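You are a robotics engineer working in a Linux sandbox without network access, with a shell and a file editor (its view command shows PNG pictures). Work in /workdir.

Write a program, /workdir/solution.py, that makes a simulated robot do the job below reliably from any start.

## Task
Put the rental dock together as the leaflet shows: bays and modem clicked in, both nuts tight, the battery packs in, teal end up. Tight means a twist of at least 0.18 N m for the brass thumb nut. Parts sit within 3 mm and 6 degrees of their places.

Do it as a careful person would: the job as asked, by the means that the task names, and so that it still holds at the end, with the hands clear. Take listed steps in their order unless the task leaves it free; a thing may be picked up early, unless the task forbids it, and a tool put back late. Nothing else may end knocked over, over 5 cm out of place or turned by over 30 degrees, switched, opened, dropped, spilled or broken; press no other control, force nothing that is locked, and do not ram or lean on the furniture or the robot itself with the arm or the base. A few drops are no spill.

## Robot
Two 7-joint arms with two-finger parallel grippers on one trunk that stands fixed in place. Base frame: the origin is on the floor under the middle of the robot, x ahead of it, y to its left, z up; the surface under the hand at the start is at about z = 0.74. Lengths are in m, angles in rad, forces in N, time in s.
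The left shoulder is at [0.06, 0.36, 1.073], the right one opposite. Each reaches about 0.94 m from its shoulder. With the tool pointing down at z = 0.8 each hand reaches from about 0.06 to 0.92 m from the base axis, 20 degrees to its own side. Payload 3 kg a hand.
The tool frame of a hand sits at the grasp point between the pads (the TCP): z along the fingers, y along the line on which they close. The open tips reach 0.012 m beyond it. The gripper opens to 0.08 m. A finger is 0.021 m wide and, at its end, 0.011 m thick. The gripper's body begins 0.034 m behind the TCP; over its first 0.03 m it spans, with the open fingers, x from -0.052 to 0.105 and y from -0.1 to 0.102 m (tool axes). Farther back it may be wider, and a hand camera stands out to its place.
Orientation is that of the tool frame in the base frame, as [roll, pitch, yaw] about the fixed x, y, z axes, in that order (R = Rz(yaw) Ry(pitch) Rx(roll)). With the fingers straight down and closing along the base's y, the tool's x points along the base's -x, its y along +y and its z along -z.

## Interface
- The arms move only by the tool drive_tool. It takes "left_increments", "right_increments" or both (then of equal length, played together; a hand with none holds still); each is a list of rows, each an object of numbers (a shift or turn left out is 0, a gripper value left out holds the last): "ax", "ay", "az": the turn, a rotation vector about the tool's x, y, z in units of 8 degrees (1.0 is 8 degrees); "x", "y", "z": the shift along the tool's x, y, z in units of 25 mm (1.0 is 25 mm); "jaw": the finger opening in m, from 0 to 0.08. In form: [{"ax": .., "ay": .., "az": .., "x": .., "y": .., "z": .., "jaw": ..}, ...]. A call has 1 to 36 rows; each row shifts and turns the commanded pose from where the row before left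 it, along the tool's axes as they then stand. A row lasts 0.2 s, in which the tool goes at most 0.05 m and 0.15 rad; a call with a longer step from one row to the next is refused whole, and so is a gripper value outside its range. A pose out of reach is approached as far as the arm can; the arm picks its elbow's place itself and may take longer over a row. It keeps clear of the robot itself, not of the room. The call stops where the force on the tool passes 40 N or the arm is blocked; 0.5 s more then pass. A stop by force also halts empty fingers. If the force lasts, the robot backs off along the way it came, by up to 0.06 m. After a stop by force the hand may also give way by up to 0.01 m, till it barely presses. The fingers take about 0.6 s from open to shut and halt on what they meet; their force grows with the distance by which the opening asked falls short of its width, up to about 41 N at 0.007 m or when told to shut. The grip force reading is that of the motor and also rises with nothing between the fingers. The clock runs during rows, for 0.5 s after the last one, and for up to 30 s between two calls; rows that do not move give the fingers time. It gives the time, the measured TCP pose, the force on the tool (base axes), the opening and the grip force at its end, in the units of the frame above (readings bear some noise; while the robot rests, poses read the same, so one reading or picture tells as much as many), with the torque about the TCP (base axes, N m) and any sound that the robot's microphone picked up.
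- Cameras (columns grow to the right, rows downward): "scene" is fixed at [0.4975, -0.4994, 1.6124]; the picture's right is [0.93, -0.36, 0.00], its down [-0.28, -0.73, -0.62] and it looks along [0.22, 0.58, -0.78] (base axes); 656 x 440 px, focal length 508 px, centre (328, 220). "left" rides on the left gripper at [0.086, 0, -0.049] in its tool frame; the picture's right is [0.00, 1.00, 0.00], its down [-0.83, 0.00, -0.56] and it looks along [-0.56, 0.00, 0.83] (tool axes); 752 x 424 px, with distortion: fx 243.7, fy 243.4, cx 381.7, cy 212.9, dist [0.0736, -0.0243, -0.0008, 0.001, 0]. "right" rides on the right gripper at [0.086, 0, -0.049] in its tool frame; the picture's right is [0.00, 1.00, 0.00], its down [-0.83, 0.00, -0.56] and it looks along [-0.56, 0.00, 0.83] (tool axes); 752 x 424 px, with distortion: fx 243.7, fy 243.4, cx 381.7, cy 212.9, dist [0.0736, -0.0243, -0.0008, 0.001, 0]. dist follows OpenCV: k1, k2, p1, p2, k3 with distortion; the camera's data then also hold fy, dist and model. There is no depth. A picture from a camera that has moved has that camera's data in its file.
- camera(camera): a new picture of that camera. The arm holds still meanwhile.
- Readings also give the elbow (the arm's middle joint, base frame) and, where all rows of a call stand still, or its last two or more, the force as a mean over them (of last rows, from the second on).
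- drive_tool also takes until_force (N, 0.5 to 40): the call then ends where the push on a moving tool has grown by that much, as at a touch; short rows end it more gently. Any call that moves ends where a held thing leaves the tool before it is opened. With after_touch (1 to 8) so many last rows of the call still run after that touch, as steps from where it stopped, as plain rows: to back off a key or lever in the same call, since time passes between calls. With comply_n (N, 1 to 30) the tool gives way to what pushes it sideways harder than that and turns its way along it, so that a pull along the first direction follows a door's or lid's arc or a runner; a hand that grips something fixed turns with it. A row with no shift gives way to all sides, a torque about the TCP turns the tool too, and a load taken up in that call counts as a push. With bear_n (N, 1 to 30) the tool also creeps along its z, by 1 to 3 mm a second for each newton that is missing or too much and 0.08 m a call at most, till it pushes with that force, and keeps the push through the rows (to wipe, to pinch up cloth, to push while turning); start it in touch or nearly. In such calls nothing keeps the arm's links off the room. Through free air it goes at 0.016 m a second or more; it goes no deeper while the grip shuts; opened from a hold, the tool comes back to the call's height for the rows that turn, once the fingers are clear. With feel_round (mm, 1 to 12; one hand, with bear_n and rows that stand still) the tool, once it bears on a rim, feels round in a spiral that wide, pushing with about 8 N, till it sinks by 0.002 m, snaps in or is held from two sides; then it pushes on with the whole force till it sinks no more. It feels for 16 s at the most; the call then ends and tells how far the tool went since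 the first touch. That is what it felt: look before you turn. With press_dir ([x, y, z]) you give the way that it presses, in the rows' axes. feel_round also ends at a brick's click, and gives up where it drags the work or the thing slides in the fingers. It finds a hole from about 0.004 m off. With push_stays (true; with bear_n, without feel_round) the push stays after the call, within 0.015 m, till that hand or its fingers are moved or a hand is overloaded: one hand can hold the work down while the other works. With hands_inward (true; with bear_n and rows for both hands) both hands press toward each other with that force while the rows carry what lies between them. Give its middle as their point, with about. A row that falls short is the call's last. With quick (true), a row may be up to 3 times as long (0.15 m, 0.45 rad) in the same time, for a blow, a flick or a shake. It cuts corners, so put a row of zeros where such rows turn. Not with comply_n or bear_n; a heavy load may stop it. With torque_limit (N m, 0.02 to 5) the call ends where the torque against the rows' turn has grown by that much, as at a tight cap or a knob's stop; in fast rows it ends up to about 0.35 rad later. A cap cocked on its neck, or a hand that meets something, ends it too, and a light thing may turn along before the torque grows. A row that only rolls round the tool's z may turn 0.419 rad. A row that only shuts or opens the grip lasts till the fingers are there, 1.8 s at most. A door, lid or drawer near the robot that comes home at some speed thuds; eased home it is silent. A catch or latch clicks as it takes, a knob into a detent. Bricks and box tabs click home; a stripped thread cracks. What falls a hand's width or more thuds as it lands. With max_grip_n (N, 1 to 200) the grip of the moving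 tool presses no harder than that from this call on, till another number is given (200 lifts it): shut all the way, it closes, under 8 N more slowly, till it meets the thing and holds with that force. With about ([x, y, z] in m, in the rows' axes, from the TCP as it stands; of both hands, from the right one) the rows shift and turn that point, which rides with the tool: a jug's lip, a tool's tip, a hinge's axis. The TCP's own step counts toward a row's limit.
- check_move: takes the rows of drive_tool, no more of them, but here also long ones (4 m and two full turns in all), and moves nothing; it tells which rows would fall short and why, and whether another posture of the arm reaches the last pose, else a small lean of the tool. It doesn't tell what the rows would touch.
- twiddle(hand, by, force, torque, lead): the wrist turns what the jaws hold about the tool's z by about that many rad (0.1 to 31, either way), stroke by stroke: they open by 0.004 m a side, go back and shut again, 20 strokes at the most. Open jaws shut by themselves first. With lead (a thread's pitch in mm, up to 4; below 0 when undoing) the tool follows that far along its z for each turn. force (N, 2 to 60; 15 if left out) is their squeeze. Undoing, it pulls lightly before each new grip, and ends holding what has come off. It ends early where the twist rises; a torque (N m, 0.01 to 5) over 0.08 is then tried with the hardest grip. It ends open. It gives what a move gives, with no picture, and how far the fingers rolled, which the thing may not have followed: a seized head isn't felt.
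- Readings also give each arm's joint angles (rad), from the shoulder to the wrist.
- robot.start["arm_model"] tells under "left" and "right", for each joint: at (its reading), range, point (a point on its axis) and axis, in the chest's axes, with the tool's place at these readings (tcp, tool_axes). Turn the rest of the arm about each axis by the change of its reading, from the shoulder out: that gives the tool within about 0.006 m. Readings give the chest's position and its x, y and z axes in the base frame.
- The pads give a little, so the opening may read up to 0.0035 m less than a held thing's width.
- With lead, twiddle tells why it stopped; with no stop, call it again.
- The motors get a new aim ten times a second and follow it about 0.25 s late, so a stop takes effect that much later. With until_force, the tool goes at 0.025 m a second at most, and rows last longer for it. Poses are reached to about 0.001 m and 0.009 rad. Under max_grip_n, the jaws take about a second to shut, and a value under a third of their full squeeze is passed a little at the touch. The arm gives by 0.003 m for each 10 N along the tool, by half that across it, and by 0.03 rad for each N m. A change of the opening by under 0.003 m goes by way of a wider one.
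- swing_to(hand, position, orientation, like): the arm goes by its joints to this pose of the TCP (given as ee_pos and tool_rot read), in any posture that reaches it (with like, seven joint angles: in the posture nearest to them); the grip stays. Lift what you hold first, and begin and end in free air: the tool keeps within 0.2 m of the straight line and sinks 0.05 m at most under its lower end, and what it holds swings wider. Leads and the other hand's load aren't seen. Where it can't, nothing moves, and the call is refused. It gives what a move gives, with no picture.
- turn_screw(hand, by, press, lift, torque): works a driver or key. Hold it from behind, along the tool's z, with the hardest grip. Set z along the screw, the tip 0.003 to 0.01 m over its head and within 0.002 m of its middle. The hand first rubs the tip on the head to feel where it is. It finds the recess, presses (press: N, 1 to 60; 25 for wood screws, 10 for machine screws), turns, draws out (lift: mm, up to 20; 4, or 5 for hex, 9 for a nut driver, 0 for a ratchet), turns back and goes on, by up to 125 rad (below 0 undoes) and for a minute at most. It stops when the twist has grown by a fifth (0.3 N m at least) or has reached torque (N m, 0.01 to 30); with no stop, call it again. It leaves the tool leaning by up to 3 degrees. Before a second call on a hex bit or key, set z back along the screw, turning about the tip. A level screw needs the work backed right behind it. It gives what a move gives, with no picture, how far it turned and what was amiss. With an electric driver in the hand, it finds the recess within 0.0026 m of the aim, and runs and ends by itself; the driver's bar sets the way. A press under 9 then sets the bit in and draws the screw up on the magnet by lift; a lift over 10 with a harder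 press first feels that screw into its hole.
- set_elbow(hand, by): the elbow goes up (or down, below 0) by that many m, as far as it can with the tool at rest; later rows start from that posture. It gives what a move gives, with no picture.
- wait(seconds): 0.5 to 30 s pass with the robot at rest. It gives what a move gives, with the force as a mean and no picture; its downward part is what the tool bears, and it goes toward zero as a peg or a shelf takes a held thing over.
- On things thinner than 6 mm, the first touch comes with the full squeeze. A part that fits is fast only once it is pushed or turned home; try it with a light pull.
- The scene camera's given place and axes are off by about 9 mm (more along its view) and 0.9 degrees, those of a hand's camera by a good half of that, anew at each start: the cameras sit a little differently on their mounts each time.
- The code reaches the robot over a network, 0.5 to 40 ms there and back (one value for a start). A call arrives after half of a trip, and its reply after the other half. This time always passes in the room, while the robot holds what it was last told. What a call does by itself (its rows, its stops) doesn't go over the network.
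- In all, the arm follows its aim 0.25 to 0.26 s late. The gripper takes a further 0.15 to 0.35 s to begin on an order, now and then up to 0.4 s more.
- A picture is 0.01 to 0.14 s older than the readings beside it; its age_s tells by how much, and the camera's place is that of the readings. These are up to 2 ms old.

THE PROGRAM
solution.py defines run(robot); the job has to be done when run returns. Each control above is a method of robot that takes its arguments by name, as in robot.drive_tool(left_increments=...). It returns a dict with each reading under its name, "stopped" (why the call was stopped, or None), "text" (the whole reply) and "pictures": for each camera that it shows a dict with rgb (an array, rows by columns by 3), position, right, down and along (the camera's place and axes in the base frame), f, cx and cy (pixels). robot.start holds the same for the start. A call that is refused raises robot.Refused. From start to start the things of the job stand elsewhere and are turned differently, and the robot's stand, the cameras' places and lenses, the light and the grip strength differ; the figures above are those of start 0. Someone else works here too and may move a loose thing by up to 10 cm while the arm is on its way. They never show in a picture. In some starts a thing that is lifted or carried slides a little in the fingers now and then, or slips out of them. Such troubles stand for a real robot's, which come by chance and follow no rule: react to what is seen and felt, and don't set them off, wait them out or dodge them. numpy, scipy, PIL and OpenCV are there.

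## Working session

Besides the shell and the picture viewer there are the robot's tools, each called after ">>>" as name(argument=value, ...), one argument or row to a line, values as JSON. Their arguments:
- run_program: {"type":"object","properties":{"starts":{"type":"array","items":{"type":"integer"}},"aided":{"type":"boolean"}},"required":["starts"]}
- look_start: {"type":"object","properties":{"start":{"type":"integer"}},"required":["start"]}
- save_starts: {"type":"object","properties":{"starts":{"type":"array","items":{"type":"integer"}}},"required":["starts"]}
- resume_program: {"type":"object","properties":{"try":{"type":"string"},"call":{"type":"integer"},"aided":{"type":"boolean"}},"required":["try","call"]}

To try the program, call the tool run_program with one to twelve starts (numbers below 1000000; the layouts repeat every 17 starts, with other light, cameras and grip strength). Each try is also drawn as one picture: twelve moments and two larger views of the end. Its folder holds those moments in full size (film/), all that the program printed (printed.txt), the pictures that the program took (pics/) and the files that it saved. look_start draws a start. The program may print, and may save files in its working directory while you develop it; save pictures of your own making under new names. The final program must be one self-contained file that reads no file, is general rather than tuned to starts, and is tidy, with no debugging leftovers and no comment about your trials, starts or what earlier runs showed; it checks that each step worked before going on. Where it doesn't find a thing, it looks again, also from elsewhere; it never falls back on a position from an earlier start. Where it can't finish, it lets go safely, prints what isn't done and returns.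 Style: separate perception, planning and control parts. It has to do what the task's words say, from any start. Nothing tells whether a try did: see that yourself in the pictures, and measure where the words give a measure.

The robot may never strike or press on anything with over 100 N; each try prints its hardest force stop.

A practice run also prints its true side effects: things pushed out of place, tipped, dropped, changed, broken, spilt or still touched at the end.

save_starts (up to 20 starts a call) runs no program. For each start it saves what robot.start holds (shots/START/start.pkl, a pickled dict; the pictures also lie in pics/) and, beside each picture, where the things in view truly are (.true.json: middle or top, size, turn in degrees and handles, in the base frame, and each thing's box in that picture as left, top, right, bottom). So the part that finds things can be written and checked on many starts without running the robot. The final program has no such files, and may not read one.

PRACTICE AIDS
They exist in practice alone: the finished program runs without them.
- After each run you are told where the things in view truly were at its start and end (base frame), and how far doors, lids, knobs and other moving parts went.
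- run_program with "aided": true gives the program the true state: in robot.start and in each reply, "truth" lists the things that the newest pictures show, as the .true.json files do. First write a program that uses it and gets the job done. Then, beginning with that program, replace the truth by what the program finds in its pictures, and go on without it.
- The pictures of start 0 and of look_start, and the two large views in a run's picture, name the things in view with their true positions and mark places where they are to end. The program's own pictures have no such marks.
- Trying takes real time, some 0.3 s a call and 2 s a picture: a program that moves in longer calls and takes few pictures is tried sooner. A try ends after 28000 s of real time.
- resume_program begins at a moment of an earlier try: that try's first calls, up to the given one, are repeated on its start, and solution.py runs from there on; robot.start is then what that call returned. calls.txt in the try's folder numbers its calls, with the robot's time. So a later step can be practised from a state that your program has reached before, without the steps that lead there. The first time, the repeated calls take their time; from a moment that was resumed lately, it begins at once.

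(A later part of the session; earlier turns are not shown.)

```bash
cd /workdir && cat src/30_planning.py
```

```text
# ======================================================================================
# Planning: which hand takes a part how, where it may rest on the way, and the paths.
# ======================================================================================

SHOULDERS = {"left": np.array([0.06, 0.36, 1.073]), "right": np.array([0.06, -0.36, 1.073])}
DOWN = np.diag([-1.0, 1, -1, 1])
PARKING = {side: shift([0.38, np.sign(shoulder[1]) * 0.5, 1.08]) @ DOWN for side, shoulder in SHOULDERS.items()}
YAW_RANGE = 2.86  # to either side of the wrist's middle
CAMERA_PLACE, CAMERA_AXIS = np.array([0.086, 0, -0.049]), np.array([-0.56, 0, 0.828])
HOVER = 0.09
STROKE_STEP = 0.14


def raised(pose, height):
    return shift(Z * height) @ pose


def backed_off(tool, distance):
    """A tool pose moved upward without moving along the line on which the fingers close."""
    return shift(unit(Z - tool[2, 1] * tool[:3, 1]) * distance) @ tool


def middle_yaw(side, positions):
    """The hand's yaw at which its last joint is in the middle of its range."""
    away = positions - SHOULDERS[side]
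    return np.arctan2(away[..., 1], away[..., 0]) - np.sign(SHOULDERS[side][1]) * np.pi / 4


def hand_yaw(side, poses):
    middle = middle_yaw(side, poses[..., :3, 3])
    yaw = np.arctan2(-poses[..., 1, 0] - poses[..., 0, 1], poses[..., 1, 1] - poses[..., 0, 0])
    return middle + wrap(yaw - middle)


def lean(poses):
    return np.arccos(np.clip(-poses[..., 2, 2], -1, 1))


def reach_left(side, poses):
    """How much farther the arm could stretch at these poses of its tool."""
    axis = poses[..., :3, 2]
    wrist = poses[..., :3, 3] - 0.207 * axis - SHOULDERS[side]
    along = dot(wrist, axis)
    return 0.719 - np.hypot(along, np.linalg.norm(wrist - along[..., None] * axis, axis=-1) - 0.088)


def strain(side, poses):
    """A cost of tool poses that grows with lean and near the arm's limits; infinite beyond them."""
    reach = np.minimum(reach_left(side, poses), reach_left(side, raised(poses, HOVER)))
    yaw = YAW_RANGE - abs(hand_yaw(side, poses) - middle_yaw(side, poses[..., :3, 3]))
    cost = lean(poses) ** 2 + 0.3 * np.maximum(1 - reach / 0.025, 0) ** 2 + 0.3 * np.maximum(1 - yaw / 0.5, 0) ** 2
    return np.where((reach > 0.003) & (yaw > 0.08), cost, np.inf)


def between(side, start, end, step, turn_step, ramp=1):
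    """Poses along a straight move that keeps the wrist in its range, slow at both ends for ramp rows."""
    first, last = (np.r_[pose[:3, 3], unit(np.cross(pose[:3, 2], Z)) * lean(pose), hand_yaw(side, pose)]
                   for pose in (start, end))
    change = last - first
    length = max(np.linalg.norm(change[:3]) / step, (np.linalg.norm(change[3:6]) + abs(change[6])) / turn_step)
    speeds = np.zeros(0)
    while speeds.sum() <= length:
        ranks = np.arange(1, len(speeds) + 2)
        speeds = np.minimum(np.minimum(ranks, ranks[::-1]) / ramp, 1)
    states = first + change * (np.cumsum(speeds) / speeds.sum())[:, None]
    return [shift(state[:3]) @ turn(state[3:6]) @ turn(Z * state[6]) @ DOWN for state in states]


def surface(shape, spacing):
    """Points all over the faces of a shape's solids."""
    points = []
    for low, high in zip(shape.lows, shape.highs):
        grid = np.array(list(product(*(np.linspace(a, b, 2 + int((b - a) / spacing)) for a, b in zip(low, high)))))
        points.extend(grid[((grid == low) | (grid == high)).any(1)])
    return np.array(points)


BALL_POINTS = BALL_RADIUS * unit(surface(Shape(box("hand", ORIGIN, (20, 20), -10, 10)), 2 * MM))
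HAND_POINTS = np.vstack([surface(HAND, 9 * MM), *(middle + BALL_POINTS for middle in HAND_BALLS)])
FINGER_POINTS = surface(finger_shape(2 * MM), 4 * MM)


def finger_points(opening):
    return FINGER_POINTS + np.sign(FINGER_POINTS) * Y * (opening / 2 - MM)


class Terrain:
    """The height of the work over each square millimetre, also widened by two safety margins."""

    CORNER, CELLS = np.array([0.25, -0.8]), np.array([1000, 1600])

    def __init__(self, things):
        self.exact = np.zeros(self.CELLS[::-1], np.float32)
        patches = [thing.points[thing.shape.edges.solid == solid]
                   for thing in things for solid in set(thing.shape.edges.solid)]
        for patch in sorted(patches, key=lambda patch: patch[:, 2].max()):
            cv2.fillConvexPoly(self.exact, cv2.convexHull(self._cells(patch)), patch[:, 2].max())
        self.narrow, self.wide = (cv2.dilate(self.exact, cv2.getStructuringElement(cv2.MORPH_ELLIPSE, (size, size)))
                                  for size in (5, 13))

    @classmethod
    def of(cls, world, without=None):
        return cls([*world.around(without), Thing(LEAFLET, world.board.pose)])

    def _cells(self, points):
        return np.round((points[:, :2] - self.CORNER) / MM).astype(np.int32)

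    def under(self, points, heights):
        column, row = np.clip(self._cells(points), 0, self.CELLS - 1).T
        return heights[row, column]

    def gap(self, points, heights):
        return (points[:, 2] - self.under(points, heights)).min()

    def admits(self, tool, opening):
        """Whether the hand has room at a pose, and so on the way straight down to it."""
        return (self.gap(apply(tool, finger_points(opening)), self.narrow) > 0.4 * MM
                and self.gap(apply(tool, HAND_POINTS), self.wide) > 4 * MM)


# Where a part can be held: the axis along which the fingers close, the point between
# their tips, the width there, and a cost that puts the better holds first.
HOLDS = {
    BAY: [(Y, (0, 0, 44), 23.4, 0), (X, (0, 0, 44), 70.2, 0.5), (X, (0, 0, 33), 70.2, 0.6),
          (Y, (22, 0, 42), 23.4, 0.6), (Y, (-22, 0, 42), 23.4, 0.6)],
    MODEM: [(Y, (0, 0, 25), 30, 0), (X, (0, 0, 25), 14, 0.1), (Y, (0, 0, 20), 30, 0.3), (X, (0, 0, 20), 14, 0.4)],
    NUT: [(turn(Z * angle)[:3, 1], (0, 0, height), 26, cost)
          for angle in np.arange(12) * np.pi / 12 for height, cost in ((10.5, 0), (12.5, 0.25))],
    COVER: [(Y, (48.1, 0, 18), 71, 0)]
    + [(Y, (x, y, 3.5), 19.3, cost) for x, cost in ((6, 0.3), (-12, 0.7)) for y in (-22.5, 22.5)],
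    SIGN: [(Y, (0, 0, 101), 56, 0), (X, (0, 0, 101), 3.3, 0.3)],
    PACK: [(X, (0, 0, 110), 61.7, 0), (Y, (0, 0, 110), 14.6, 0.1)],
}
SEATING_LEAN = {BAY: 0.42, MODEM: 0.42, NUT: 1.3, COVER: 0.85, SIGN: 0.55, PACK: 0.55}
RESTING_LEAN = 1.1

PICK_GAP, RELEASE_GAP = 4 * MM, 2.5 * MM

# The tool's pose in a part's frame as it closes and as it holds: the two differ where there is
# room for the hand only askew, so that the closing fingers turn the part.
Grasp = namedtuple("Grasp", "closing holding width opening cost")
Transfer = namedtuple("Transfer", "side thing grasp goal")


def opening_for(width, gap):
    return min(width + 2 * gap, WIDEST)


@lru_cache(None)
def grasps_of(part):
    """Grasps from every side round each hold."""
    grasps = []
    pitches = np.r_[np.arange(-8, 9) * 0.1, np.linspace(0.95, 2 * np.pi - 0.95, 24)]
    bites = ((6, 0), (3, 0.05), (9.3, 0.15))
    for (axis, anchor, width, cost), flip, pitch, (bite, extra) in product(HOLDS[part], (1, -1), pitches, bites):
        along = turn(axis * pitch)[:3, :3] @ -Z
        pose = shift((np.array(anchor) - along * bite) * MM)
        pose[:3, :3] = np.column_stack([np.cross(flip * axis, along), flip * axis, along])
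        for skew in (0, -0.2, 0.2, -0.4, 0.4) if part in (BAY, MODEM) and abs(pitch) < 0.9 else (0,):
            opening = opening_for((width + 21 * abs(np.sin(skew))) / np.cos(skew) * MM, PICK_GAP)
            grasps.append(Grasp(turn(Z * skew) @ pose, pose, width * MM, opening, cost + extra + 2.5 * abs(skew)))
    return grasps


@lru_cache(None)
def fits_round(part, index):
    """Whether the open hand stays clear of the part that it is about to take."""
    grasp = grasps_of(part)[index]
    for points, margin in ((finger_points(grasp.opening), 1.5 * MM), (HAND_POINTS, 3 * MM)):
        points = apply(grasp.closing, points)
        points = points[((points > part.low - margin) & (points < part.high + margin)).all(1), None]
        inside = ((points > part.lows - margin) & (points < part.highs + margin)).all(2)
        radial = np.linalg.norm((points - (part.lows + part.highs) / 2)[..., :2], axis=2)
        if (inside & (~part.rounds | (radial < (part.highs - part.lows)[:, 0] / 2 + margin))).any():
            return False
    return True


def alike(part, pose):
    """The poses that are the same to a part as the one given."""
    count = 12 if part.round else 2 if part.half_turn else 1
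    return [pose @ turn(Z * 2 * np.pi * k / count) for k in range(count)]


class Picks:
    """The grasps with which a thing can be taken where it is; sides holds a cost for each hand."""

    def __init__(self, thing, terrain, sides):
        self.thing, self.terrain, self.sides = thing, terrain, list(sides)
        self.grasps = grasps_of(thing.shape)
        closing, self.holding, _, _, costs = map(np.array, zip(*self.grasps))
        self.poses = thing.pose @ closing
        slope = self.poses[:, 2, 1]
        costs = np.where((lean(self.poses) < RESTING_LEAN) & (abs(slope) < 0.5), costs + slope ** 2, np.inf)
        self.costs = np.array([costs + extra + 0.5 * strain(side, self.poses) for side, extra in sides.items()])
        self.checked = set()

    def _has_room(self, index):
        if index not in self.checked:
            self.checked.add(index)
            if not (self.terrain.admits(self.poses[index], self.grasps[index].opening)
                    and fits_round(self.thing.shape, index)):
                self.costs[:, index] = np.inf
        return np.isfinite(self.costs[:, index]).any()

    def transfers(self, goals, most_lean):
        """The ways to set the thing at one of the goals, each with its cost, best first."""
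        usable = np.flatnonzero(np.isfinite(self.costs).any(0))
        places = np.array(goals)[:, None] @ self.holding[usable]
        totals = np.array([np.where(lean(places) < most_lean, costs[usable] + strain(side, places), np.inf)
                           for side, costs in zip(self.sides, self.costs)])
        for flat in np.argsort(totals, axis=None)[:np.isfinite(totals).sum()]:
            side, goal, rank = np.unravel_index(flat, totals.shape)
            grasp = self.grasps[usable[rank]]
            if self._has_room(usable[rank]) and self.terrain.admits(places[goal, rank],
                                                                    opening_for(grasp.width, RELEASE_GAP)):
                yield totals[side, goal, rank], Transfer(self.sides[side], self.thing, grasp, goals[goal])


def resting_places(world, thing, terrain):
    """Poses in which a part can stand upright for a new grip, those with the most room first."""
    part, board = thing.shape, world.board
    if part in STANDS:
        return [board.pose @ place for place in STANDS[part]
                if not any(overlap(Thing(part, board.pose @ place), other) for other in world.loose
                           if other is not thing)]
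    bare, places = Terrain([board]), []
    footprint = surface(part.hull, 4 * MM)
    footprint = footprint[footprint[:, 2] == footprint[:, 2].min()]
    open_board = abs(terrain.exact - board.pose[2, 3]) < MM
    room = cv2.distanceTransform(open_board.astype(np.uint8), cv2.DIST_L2, 3) * MM
    for x, y, yaw in product(range(-80, 200, 20), range(-340, 341, 20), (0, np.pi / 2)):
        pose = board.pose @ at((x, y)) @ turn(Z * yaw)
        points = apply(pose, footprint)
        ground = bare.under(points, bare.exact)
        feet = footprint[ground > ground.max() - MM, :2]
        steady = (np.maximum(feet.min(0), -feet.max(0)) < -0.1 * part.hull.size[:2].min()).all()
        free = terrain.under(points, terrain.wide).max() < ground.max() + MM
        if steady and free and (part is COVER or open_board[tuple(terrain._cells(points).T[::-1])].all()):
            cost = np.linalg.norm(pose[:2, 3] - thing.pose[:2, 3]) + pose[0, 3]
            cost -= 4 * min(terrain.under(points, room).min(), 0.07)
            places.append((cost, raised(pose, ground.max() - pose[2, 3])))
    return [pose for _, pose in sorted(places, key=lambda place: place[0])]


def plans(world, step, sides):
    """Transfers that bring a part to a step's place; after them, those that bring one to a better start."""
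    part = step.part
    goals = alike(part, world.goal(step))
    choices = [Picks(thing, Terrain.of(world, thing), sides) for thing in world.loose if thing.shape is part]
    direct = merge(*(picks.transfers(goals, SEATING_LEAN[part]) for picks in choices), key=lambda option: option[0])
    for _, transfer in islice(direct, 30):
        yield transfer, True
    for picks in choices:
        options = []
        for place in resting_places(world, picks.thing, picks.terrain)[:60]:
            rests = [place, place @ turn(Z * np.pi)] if part is COVER else alike(part, place)
            for first, transfer in islice(picks.transfers(rests, RESTING_LEAN), 1):
                onward = Picks(Thing(part, transfer.goal), picks.terrain, sides).transfers(goals, SEATING_LEAN[part])
                second, _ = next(onward, (100 + len(options), None))
                if abs(transfer.goal - picks.thing.pose).max() > 5 * MM:
                    options.append((first + second + 0.03 * len(options), transfer))
            if len(options) == 12:
                break
        for _, transfer in sorted(options, key=lambda option: option[0]):
            yield transfer, False


def route(side, start, end, terrain, load=()):
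    """The corners of the lowest safe way between two tool poses: up, across and down."""
    points = np.vstack([HAND_POINTS[::3], finger_points(WIDEST)[::5], finger_points(0)[::5], *load])
    floor = BOARD_LEVEL + 0.065
    for height in np.arange(min(start[2, 3], end[2, 3]), 1.2, 0.01):
        first, last = (raised(pose, max(height - pose[2, 3], 0)) for pose in (start, end))
        swept = (apply(pose, points) for pose in [first, *between(side, first, last, 0.012, 0.08)])
        if all(cloud[:, 2].min() > floor and terrain.gap(cloud, terrain.wide) > 0.012 for cloud in swept):
            return [first, last, end]
    return None


def viewpoint(side, target, yaw, slant, distance):
    """A tool pose, high above all parts, whose camera looks at a target from as near as the arm reaches."""
    rotation = turn(Z * yaw) @ turn(Y * (0.595 - slant)) @ DOWN
    pose = shift(target - apply(rotation, CAMERA_PLACE + CAMERA_AXIS * distance)) @ rotation
    pose = raised(pose, max(BOARD_LEVEL + 0.17 - apply(pose, HAND_POINTS)[:, 2].min(), 0.925 - pose[2, 3], 0))
    homeward = unit((SHOULDERS[side] - pose[:3, 3]) * (1, 1, 0))
    while reach_left(side, pose) < 0.02:
        pose = shift(homeward * 0.01) @ pose
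    return pose


def strokes(terrain, seat, opening):
    """The ways to turn a nut on its seat, best first: each a hand and its poses through one clockwise stroke."""
    options, head = [], seat[:3, 3] + Z * 10.5 * MM
    for side, pitch in product(SHOULDERS, (0, -0.3, 0.3)):
        grip = turn(Y * pitch) @ DOWN @ shift(Z * -6 * MM)
        yaws = middle_yaw(side, head) + np.arange(YAW_RANGE - 0.3, 0.3 - YAW_RANGE, -STROKE_STEP)
        poses = np.array([shift(head) @ turn(Z * yaw) @ grip for yaw in yaws])
        free = (reach_left(side, poses) > 0.015) & [terrain.admits(pose, opening) for pose in poses]
        for ok, run in groupby(zip(poses, free), key=lambda pair: pair[1]):
            run = np.array([pose for pose, _ in run])
            spare = max(len(run) - 17, 0) // 2
            run = run[spare:len(run) - spare]
            if ok and len(run) > 3:
                merit = len(run) * STROKE_STEP - 1.5 * abs(pitch) + min(reach_left(side, run).min(), 0.1)
                options.append((merit, side, run))
    return [option[1:] for option in sorted(options, key=lambda option: -option[0])]
```

```bash
cd /workdir && cat src/40_control.py src/50_job.py
```

```text
# ======================================================================================
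# Control: the arms.
# ======================================================================================

NUT_OPENING, NUT_TWIST = 0.034, 0.35


class Trouble(Exception):
    """Something did not go as planned; place, if known, is where to look for what has changed."""

    def __init__(self, message, place=None):
        super().__init__(message)
        self.place = place


def rows_through(start, poses):
    """The rows of drive_tool that lead the tool from a pose through the others."""
    rows = []
    for before, after in zip([start, *poses], poses):
        step = np.r_[(inverse(before) @ after)[:3, 3] / 0.025, rotation_between(before, after) / np.radians(8)]
        rows.append(dict(zip(("x", "y", "z", "ax", "ay", "az"), map(float, step))))
    return rows


class Link:
    """The robot with its newest readings."""

    def __init__(self, robot):
        self.robot, self.readings = robot, robot.start

    def call(self, control, **arguments):
        try:
            self.readings = getattr(self.robot, control)(**arguments)
        except self.robot.Refused as refusal:
            raise Trouble(f"the robot refused {control}: {refusal}") from refusal
        return self.readings


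class Arm:
    """One arm. While it carries a thing, hold is the thing's pose in the tool frame."""

    MOST_ROWS = 36

    def __init__(self, link, side):
        self.link, self.side, self.camera = link, side, Camera()
        self.load = self.hold = self.held_width = None

    def reading(self, name):
        return np.array(self.link.readings[f"{self.side}_{name}"])

    @property
    def pose(self):
        pose = shift(self.reading("ee_pos"))
        pose[:3, :3] = Rotation.from_euler("xyz", self.reading("tool_rot")).as_matrix()
        return pose

    @property
    def opening(self):
        return float(self.reading("width"))

    def drive(self, rows, **options):
        """Plays rows; returns why they were stopped, if they were."""
        for first in range(0, len(rows), self.MOST_ROWS):
            reply = self.link.call("drive_tool", **{f"{self.side}_increments": rows[first:first + self.MOST_ROWS]},
                                   **options)
            self._mind_load()
            if reply["stopped"]:
                return reply["stopped"]
        return None

    def _mind_load(self):
        if self.load:
            self.load.pose = self.pose @ self.hold
            if self.opening < self.held_width / 2:
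                raise Trouble(f"the {self.load.shape.name} slipped out of the fingers", self.load.middle)

    def _path(self, corners, step, turn_step, ramp):
        return [pose for start, end in zip([self.pose, *corners], corners) if not np.allclose(start, end)
                for pose in between(self.side, start, end, step, turn_step, ramp)]

    def can_follow(self, corners):
        rows = rows_through(self.pose, self._path(corners, 0.3, 1.0, 1))
        try:
            reply = self.link.robot.check_move(**{f"{self.side}_increments": rows})
        except self.link.robot.Refused:
            return False
        return "every row is in reach" in reply["text"]

    def glide(self, *corners, step=0.04):
        """Moves through free air in straight lines."""
        stopped = self.drive(rows_through(self.pose, self._path(corners, step, 0.14, 3)))
        if stopped or np.linalg.norm((self.pose - corners[-1])[:3, 3]) > 0.012:
            raise Trouble(f"the {self.side} arm did not get where it was sent ({stopped})")

    def align(self, pose, point=(0, 0, 0), tolerance=0.25 * MM):
        """Comes to a pose in free air so that a point of the tool frame is exactly in its place."""
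        for _ in range(4):
            miss = apply(pose, point) - apply(self.pose, point)
            angle = np.linalg.norm(rotation_between(self.pose, pose))
            if np.linalg.norm(miss[:2]) < tolerance and abs(miss[2]) < MM and angle < 0.012:
                return
            self.glide(pose, step=0.015)

    def feel(self, pose, force, step=MM):
        """Moves to a pose unless the push grows by force on the way; returns whether it did."""
        return bool(self.drive(rows_through(self.pose, self._path([pose], step, 0.02, 1)), until_force=force))

    def grip(self, opening):
        self.drive([{"jaw": float(opening)}])

    def take(self, thing, grasp):
        """Shuts the fingers on a thing that lies between them."""
        self.grip(0)
        self.link.call("wait", seconds=0.5)
        if not max(grasp.width - 4.5 * MM, 0.3 * MM) < self.opening < grasp.width + 1.5 * MM:
            raise Trouble(f"the fingers did not close well on the {thing.shape.name}", thing.middle)
        self.load, self.hold, self.held_width = thing, inverse(grasp.holding), self.opening

    def release(self, width):
        """Lets go of a thing of that width in two stages, so as not to jolt it."""
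        self.load = None
        for gap in (0.4 * MM, RELEASE_GAP):
            self.grip(opening_for(width, gap))

    @property
    def twist(self):
        """The torque with which something resists a clockwise turn about the vertical."""
        return self.reading("ft_torque")[2]

    def screw(self, stroke, height):
        """Turns the nut between the open fingers down its thread, stroke by stroke; returns the twist reached."""
        back, seated = [], False
        for _ in range(int(1.6 * THREAD_LENGTH / THREAD_LEAD / STROKE_STEP / (len(stroke) - 1)) + 2):
            self.drive(back + [{"jaw": 0.0}])
            poses = [raised(pose, max(height - THREAD_LEAD * STROKE_STEP * k, 0)) for k, pose in enumerate(stroke)]
            if not seated:
                seated = bool(self.drive(rows_through(self.pose, poses[1:]), torque_limit=0.1))
            while seated and self.twist < NUT_TWIST and hand_yaw(self.side, self.pose) > hand_yaw(self.side, poses[-1]):
                axis = shift(apply(poses[0], Z * 6 * MM))
                self.drive(rows_through(self.pose, [axis @ turn(Z * -0.05) @ inverse(axis) @ self.pose]))
            if self.twist >= NUT_TWIST:
                break
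            turned = hand_yaw(self.side, poses[0]) - hand_yaw(self.side, self.pose)
            height, seated = max(height - THREAD_LEAD * turned, 0), False
            passed = [raised(pose, height) for pose in stroke[:max(int(turned / STROKE_STEP + 0.7), 1)]]
            back = [{"jaw": NUT_OPENING}] + rows_through(self.pose, passed[::-1])
        return self.twist

    def view(self, picture):
        return View(picture, self.camera, [Thing(finger_shape(self.opening, 1.5), self.pose)])

    def look(self):
        """A picture, taken once the arm has come to rest."""
        for _ in range(4):
            before = self.pose
            self.link.call("wait", seconds=0.5)
            if abs(self.pose - before)[:3, 3].max() < 0.35 * MM and abs(self.pose - before).max() < 0.003:
                break
        self._mind_load()
        return self.view(self.link.robot.camera(camera=self.side)["pictures"][self.side])

# ======================================================================================
# The job.
# ======================================================================================

# Views as (target's place and height in millimetres from the case, the hand's yaw, the camera's slant).
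# Yaws are those of the left hand; the right hand mirrors them.
RING = [((23, 19, 30), 0.7, 0.3), ((30, 0, 30), 0, 0.75), ((19, -23, 30), -0.9, 0.2),
        ((0, -30, 30), -1.6, 0.65), ((-26, -15, 30), -2.6, 0.45)]
ZONES = {
    "left": [((80, 300, 10), -1.3, 0.5), ((-60, 120, 10), -0.5, 0.15), ((190, 220, 10), 0, 0.6),
             ((30, 280, 10), 0.6, 0.45)],
    "right": [((200, 0, 10), -1.3, 0.5), ((-70, -60, 10), -0.3, 0.15), ((70, -250, 50), 0.5, 0.5)],
}
CLOSE_UPS = [(0.5, 0.25), (-0.7, 0.5), (-2.0, 0.35)]
WIGGLES = [np.zeros(3)] * 2 + [radius * np.array([np.cos(angle), np.sin(angle), 0])
                               for radius in (0.9 * MM, 1.8 * MM) for angle in np.array([0, 2, 1, 3]) * np.pi / 2]
ATTEMPTS = 8


class Job:
    def __init__(self, robot):
        self.link, self.world = Link(robot), World()
        self.arms = {side: Arm(self.link, side) for side in SHOULDERS}
        self.done = []

    # ---- Getting about -----------------------------------------------------------------

    def is_parked(self, side):
        return abs(self.arms[side].pose - PARKING[side]).max() < 0.03

    def park(self, side):
        if not self.is_parked(side):
            self.travel(self.arms[side], PARKING[side])

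    def use(self, side):
        """That arm, with the other one out of its way."""
        self.park("left" if side == "right" else "right")
        return self.arms[side]

    def way(self, arm, start, end, load=None, hold=None):
        if not self.world.board:
            return [end]
        points = [apply(hold, load.shape.corners)] if load else []
        corners = route(arm.side, start, end, Terrain.of(self.world, load), points)
        if corners is None:
            raise Trouble(f"there is no free way for the {arm.side} arm")
        return corners

    def travel(self, arm, pose):
        arm.glide(*self.way(arm, arm.pose, pose, arm.load, arm.hold))

    # ---- Looking -----------------------------------------------------------------------

    def look_from(self, side, sights):
        """Pictures of (target, yaw, slant) sights by one hand, leaving out those that it cannot reach."""
        arm, views = self.use(side), []
        arm.grip(WIDEST)
        for target, yaw, slant in sights:
            yaw *= np.sign(SHOULDERS[side][1])
            corners = self.way(arm, arm.pose, viewpoint(side, np.array(target), yaw, slant, 0.23))
            if arm.can_follow(corners):
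                arm.glide(*corners)
                views.append(arm.look())
        return views

    def on_board(self, sights):
        return [(apply(self.world.board.pose, np.array(place) * MM), yaw, slant) for place, yaw, slant in sights]

    def find_case(self, attempt):
        world = self.world
        views = [] if attempt else [arm.view(self.link.robot.start["pictures"][side])
                                    for side, arm in self.arms.items()]
        for side, y in (("left", 0.12 - 0.06 * attempt), ("right", -0.12)):
            views += self.look_from(side, [((0.68, y, 0.86), -0.5 * attempt, 0.35)])
            if world.spot_case(views):
                return views
        raise Trouble("the case is nowhere to be seen")

    def survey(self):
        """Finds the case, calibrates the hand cameras on it and finds all parts."""
        for attempt in range(3):
            wide, ring = self.find_case(attempt), []
            for side in SHOULDERS:
                ring += self.look_from(side, self.on_board(RING))
                wide += self.look_from(side, self.on_board(ZONES[side]))
            if self.world.calibrate(ring, wide):
                self.world.expect_in_stands()
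                self.world.take_stock(wide + ring[1::2])
                return
        raise Trouble("the pictures of the case do not fit together")

    def hunt(self, place=None):
        """Looks closely at a place, and then all over the board, until nothing is missing."""
        world, views = self.world, []
        rounds = [(side, self.on_board(ZONES[side] + RING[::2])) for side in SHOULDERS]
        if place is not None:
            side = min(SHOULDERS, key=lambda side: np.linalg.norm(place - SHOULDERS[side]))
            rounds.insert(0, (side, [(np.r_[place[:2], BOARD_LEVEL], *angles) for angles in CLOSE_UPS]))
        for side, sights in rounds:
            views += self.look_from(side, sights)
            world.follow(world.case, views)
            world.take_stock(views)
            if not world.missing():
                return

    def check_load(self, arm):
        """Sees how the part sits in the fingers; returns the picture."""
        views = [arm.look()]
        if not self.world.follow(arm.load, views, GRIPPED, arm.pose):
            raise Trouble(f"the {arm.load.shape.name} is not seen where it should be in the hand", arm.load.middle)
        arm.hold = inverse(arm.pose) @ arm.load.pose
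        return views

    def check_dock(self, views):
        if not self.world.follow(self.world.case, views):
            raise Trouble("the dock is not where it was", self.world.case.middle)

    # ---- Handling ----------------------------------------------------------------------

    def choose(self, step):
        """The best transfer toward a step that the arm can carry out, and whether it ends in the dock."""
        sides = {side: 0.1 * self.is_parked(side) for side in SHOULDERS}
        for transfer, direct in plans(self.world, step, sides):
            side, thing, grasp, goal = transfer
            arm, pick, place = self.use(side), thing.pose @ grasp.closing, goal @ grasp.holding
            if arm.can_follow([*self.way(arm, arm.pose, raised(pick, HOVER)), pick,
                               *self.way(arm, pick, place, thing, inverse(grasp.holding))]):
                return transfer, direct
        raise Trouble(f"no hand can get at a {step.part.name}")

    def pick(self, arm, thing, grasp):
        world, planned, views = self.world, thing.pose, []
        arm.grip(grasp.opening)
        self.travel(arm, raised(thing.pose @ grasp.closing, HOVER))
        for height in (0.025, 0.022):
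            views.append(arm.look())
            if not world.follow(thing, views):
                world.loose.remove(thing)
            world.drop_absent(views[:1])
            pose = thing.pose @ grasp.closing
            if world.missing() or abs(thing.pose - planned)[:3, 3].max() > 6 * MM:
                raise Trouble(f"something has changed round the {thing.shape.name}", planned[:3, 3])
            arm.align(backed_off(pose, height), tolerance=0.8 * MM)
        if arm.feel(pose, 4, 2.5 * MM):
            if np.linalg.norm((arm.pose - pose)[:3, 3]) > 2.5 * MM:
                raise Trouble(f"the hand touched something on its way to the {thing.shape.name}", thing.middle)
            arm.glide(backed_off(arm.pose, 0.7 * MM))
        arm.take(thing, grasp)
        arm.glide(raised(arm.pose, 0.04), step=0.015)
        self.check_load(arm)

    def let_go(self, arm, width):
        arm.release(width)
        arm.glide(backed_off(arm.pose, 0.04), step=0.015)

    def set_down(self, arm, goal, width):
        """Stands the held part on the board or in its stand."""
        self.travel(arm, raised(goal, 0.04) @ inverse(arm.hold))
        self.check_load(arm)
        arm.align(raised(goal, 0.035) @ inverse(arm.hold), arm.hold[:3, 3], 0.6 * MM)
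        if not arm.feel(raised(goal, 5 * MM) @ inverse(arm.hold), 3, 3 * MM):
            arm.feel(raised(goal, -3 * MM) @ inverse(arm.hold), 2, 0.6 * MM)
        self.let_go(arm, width)

    def insert(self, arm, step, transfer):
        """Brings the held part to its place in the dock, presses it home if it is to click, and lets go."""
        world, thing, width = self.world, arm.load, transfer.grasp.width
        spin = inverse(world.goal(step)) @ transfer.goal

        def above(height, offset=0 * Z):
            return shift(offset + Z * height) @ world.goal(step) @ spin @ inverse(arm.hold)

        self.travel(arm, above(step.entry + 0.025))
        self.check_dock(self.check_load(arm))
        for offset in WIGGLES:
            arm.align(above(step.entry + 4 * MM, offset), arm.hold[:3, 3], 0.6 * MM)
            self.check_dock(self.check_load(arm))
            arm.align(above(step.entry + 3 * MM, offset), arm.hold[:3, 3])
            arm.feel(above(-3 * MM, offset), 4)
            if thing.pose[2, 3] - world.goal(step)[2, 3] < step.inside:
                break
            arm.glide(raised(arm.pose, step.entry + 4 * MM - (arm.pose - above(0))[2, 3]), step=0.01)
        else:
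            raise Trouble(f"the {step.name} does not go in")
        if step.push:
            arm.feel(raised(arm.pose, -0.015), step.push)
        self.let_go(arm, width)
        world.loose.remove(thing)
        world.built[step.name] = thing

    def inspect(self, arm, step):
        """Fits a part just built in to a new picture; returns how far its top is aside and above its place."""
        world, thing = self.world, self.world.built[step.name]
        views = [arm.look()]
        self.check_dock(views)
        if not world.follow(thing, views, FREE):
            del world.built[step.name]
            raise Trouble(f"the {step.name} is not seen in its place", thing.middle)
        top = thing.shape.high * Z
        miss = apply(thing.pose, top) - apply(world.goal(step), top)
        return np.linalg.norm(miss[:2]), miss[2]

    def tighten(self, step):
        """Runs a nut that sits on its stud down and twists it tight."""
        world, nut = self.world, self.world.built[step.name]
        height = np.clip(nut.pose[2, 3] - world.goal(step)[2, 3], 0, THREAD_LENGTH)
        for side, stroke in strokes(Terrain.of(world, nut), world.goal(step), NUT_OPENING):
            arm = self.use(side)
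            corners = self.way(arm, arm.pose, raised(stroke[0], height + 0.025))
            if arm.can_follow([*corners, *stroke[::4], stroke[-1]]):
                break
        else:
            raise Trouble(f"no hand can turn {step.name}")
        arm.grip(NUT_OPENING)
        arm.glide(*corners)
        seat = world.goal(step)
        self.check_dock([arm.look()])
        stroke = shift((world.goal(step) - seat)[:3, 3]) @ stroke
        arm.align(raised(stroke[0], height + 0.022))
        if arm.feel(raised(stroke[0], height), 5, 2.5 * MM):
            raise Trouble(f"the hand touched something on its way to {step.name}", nut.middle)
        twist = arm.screw(stroke, height)
        arm.grip(NUT_OPENING)
        arm.glide(raised(arm.pose, 0.04), step=0.015)
        nut.pose = world.goal(step)
        if twist < NUT_TWIST or self.inspect(arm, step)[1] > 2 * MM:
            raise Trouble(f"{step.name} is not tight")

    # ---- The steps ---------------------------------------------------------------------

    def advance(self, step):
        """Works toward a step by one transfer; tells whether the step is done."""
        world = self.world
        if step.name not in world.built:
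            if world.missing():
                self.hunt()
            transfer, direct = self.choose(step)
            arm = self.arms[transfer.side]
            self.pick(arm, transfer.thing, transfer.grasp)
            if not direct:
                self.set_down(arm, transfer.goal, transfer.grasp.width)
                return False
            self.insert(arm, step, transfer)
            self.inspect(arm, step)
        if step.part is NUT:
            self.tighten(step)
        return True

    def free_hands(self):
        """Puts down what a hand still holds and takes both hands up."""
        for arm in self.arms.values():
            if arm.load and arm.opening > arm.held_width / 2:
                terrain = Terrain.of(self.world, arm.load)
                for place in resting_places(self.world, arm.load, terrain):
                    goal = min(alike(arm.load.shape, place), key=lambda goal: abs(goal - arm.load.pose).sum())
                    tool = goal @ inverse(arm.hold)
                    if np.isfinite(strain(arm.side, tool)) and terrain.admits(tool, opening_for(arm.opening, PICK_GAP)):
                        self.set_down(arm, goal, arm.held_width + 2 * MM)
                        break
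            if arm.load:
                self.world.loose.remove(arm.load)
                arm.load = None
            if arm.pose[2, 3] < 0.92:
                arm.grip(opening_for(arm.opening, PICK_GAP))
                arm.glide(raised(arm.pose, 0.92 - arm.pose[2, 3]), step=0.015)

    def work(self):
        self.survey()
        for step in STEPS:
            for _ in range(ATTEMPTS):
                try:
                    if self.advance(step):
                        self.done.append(step)
                        break
                except Trouble as trouble:
                    print(f"{step.name}: {trouble}")
                    self.free_hands()
                    self.hunt(trouble.place)
            else:
                return

    def leave(self):
        self.free_hands()
        for side in SHOULDERS:
            self.park(side)


def run(robot):
    job = Job(robot)
    for stage in (job.work, job.leave):
        try:
            stage()
        except Trouble as trouble:
            print(f"Stopped: {trouble}")
    undone = [step.name for step in STEPS if not any(step is done for done in job.done)]
    print("Not done: " + ", ".join(undone) if undone else "The dock is put together.")
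```

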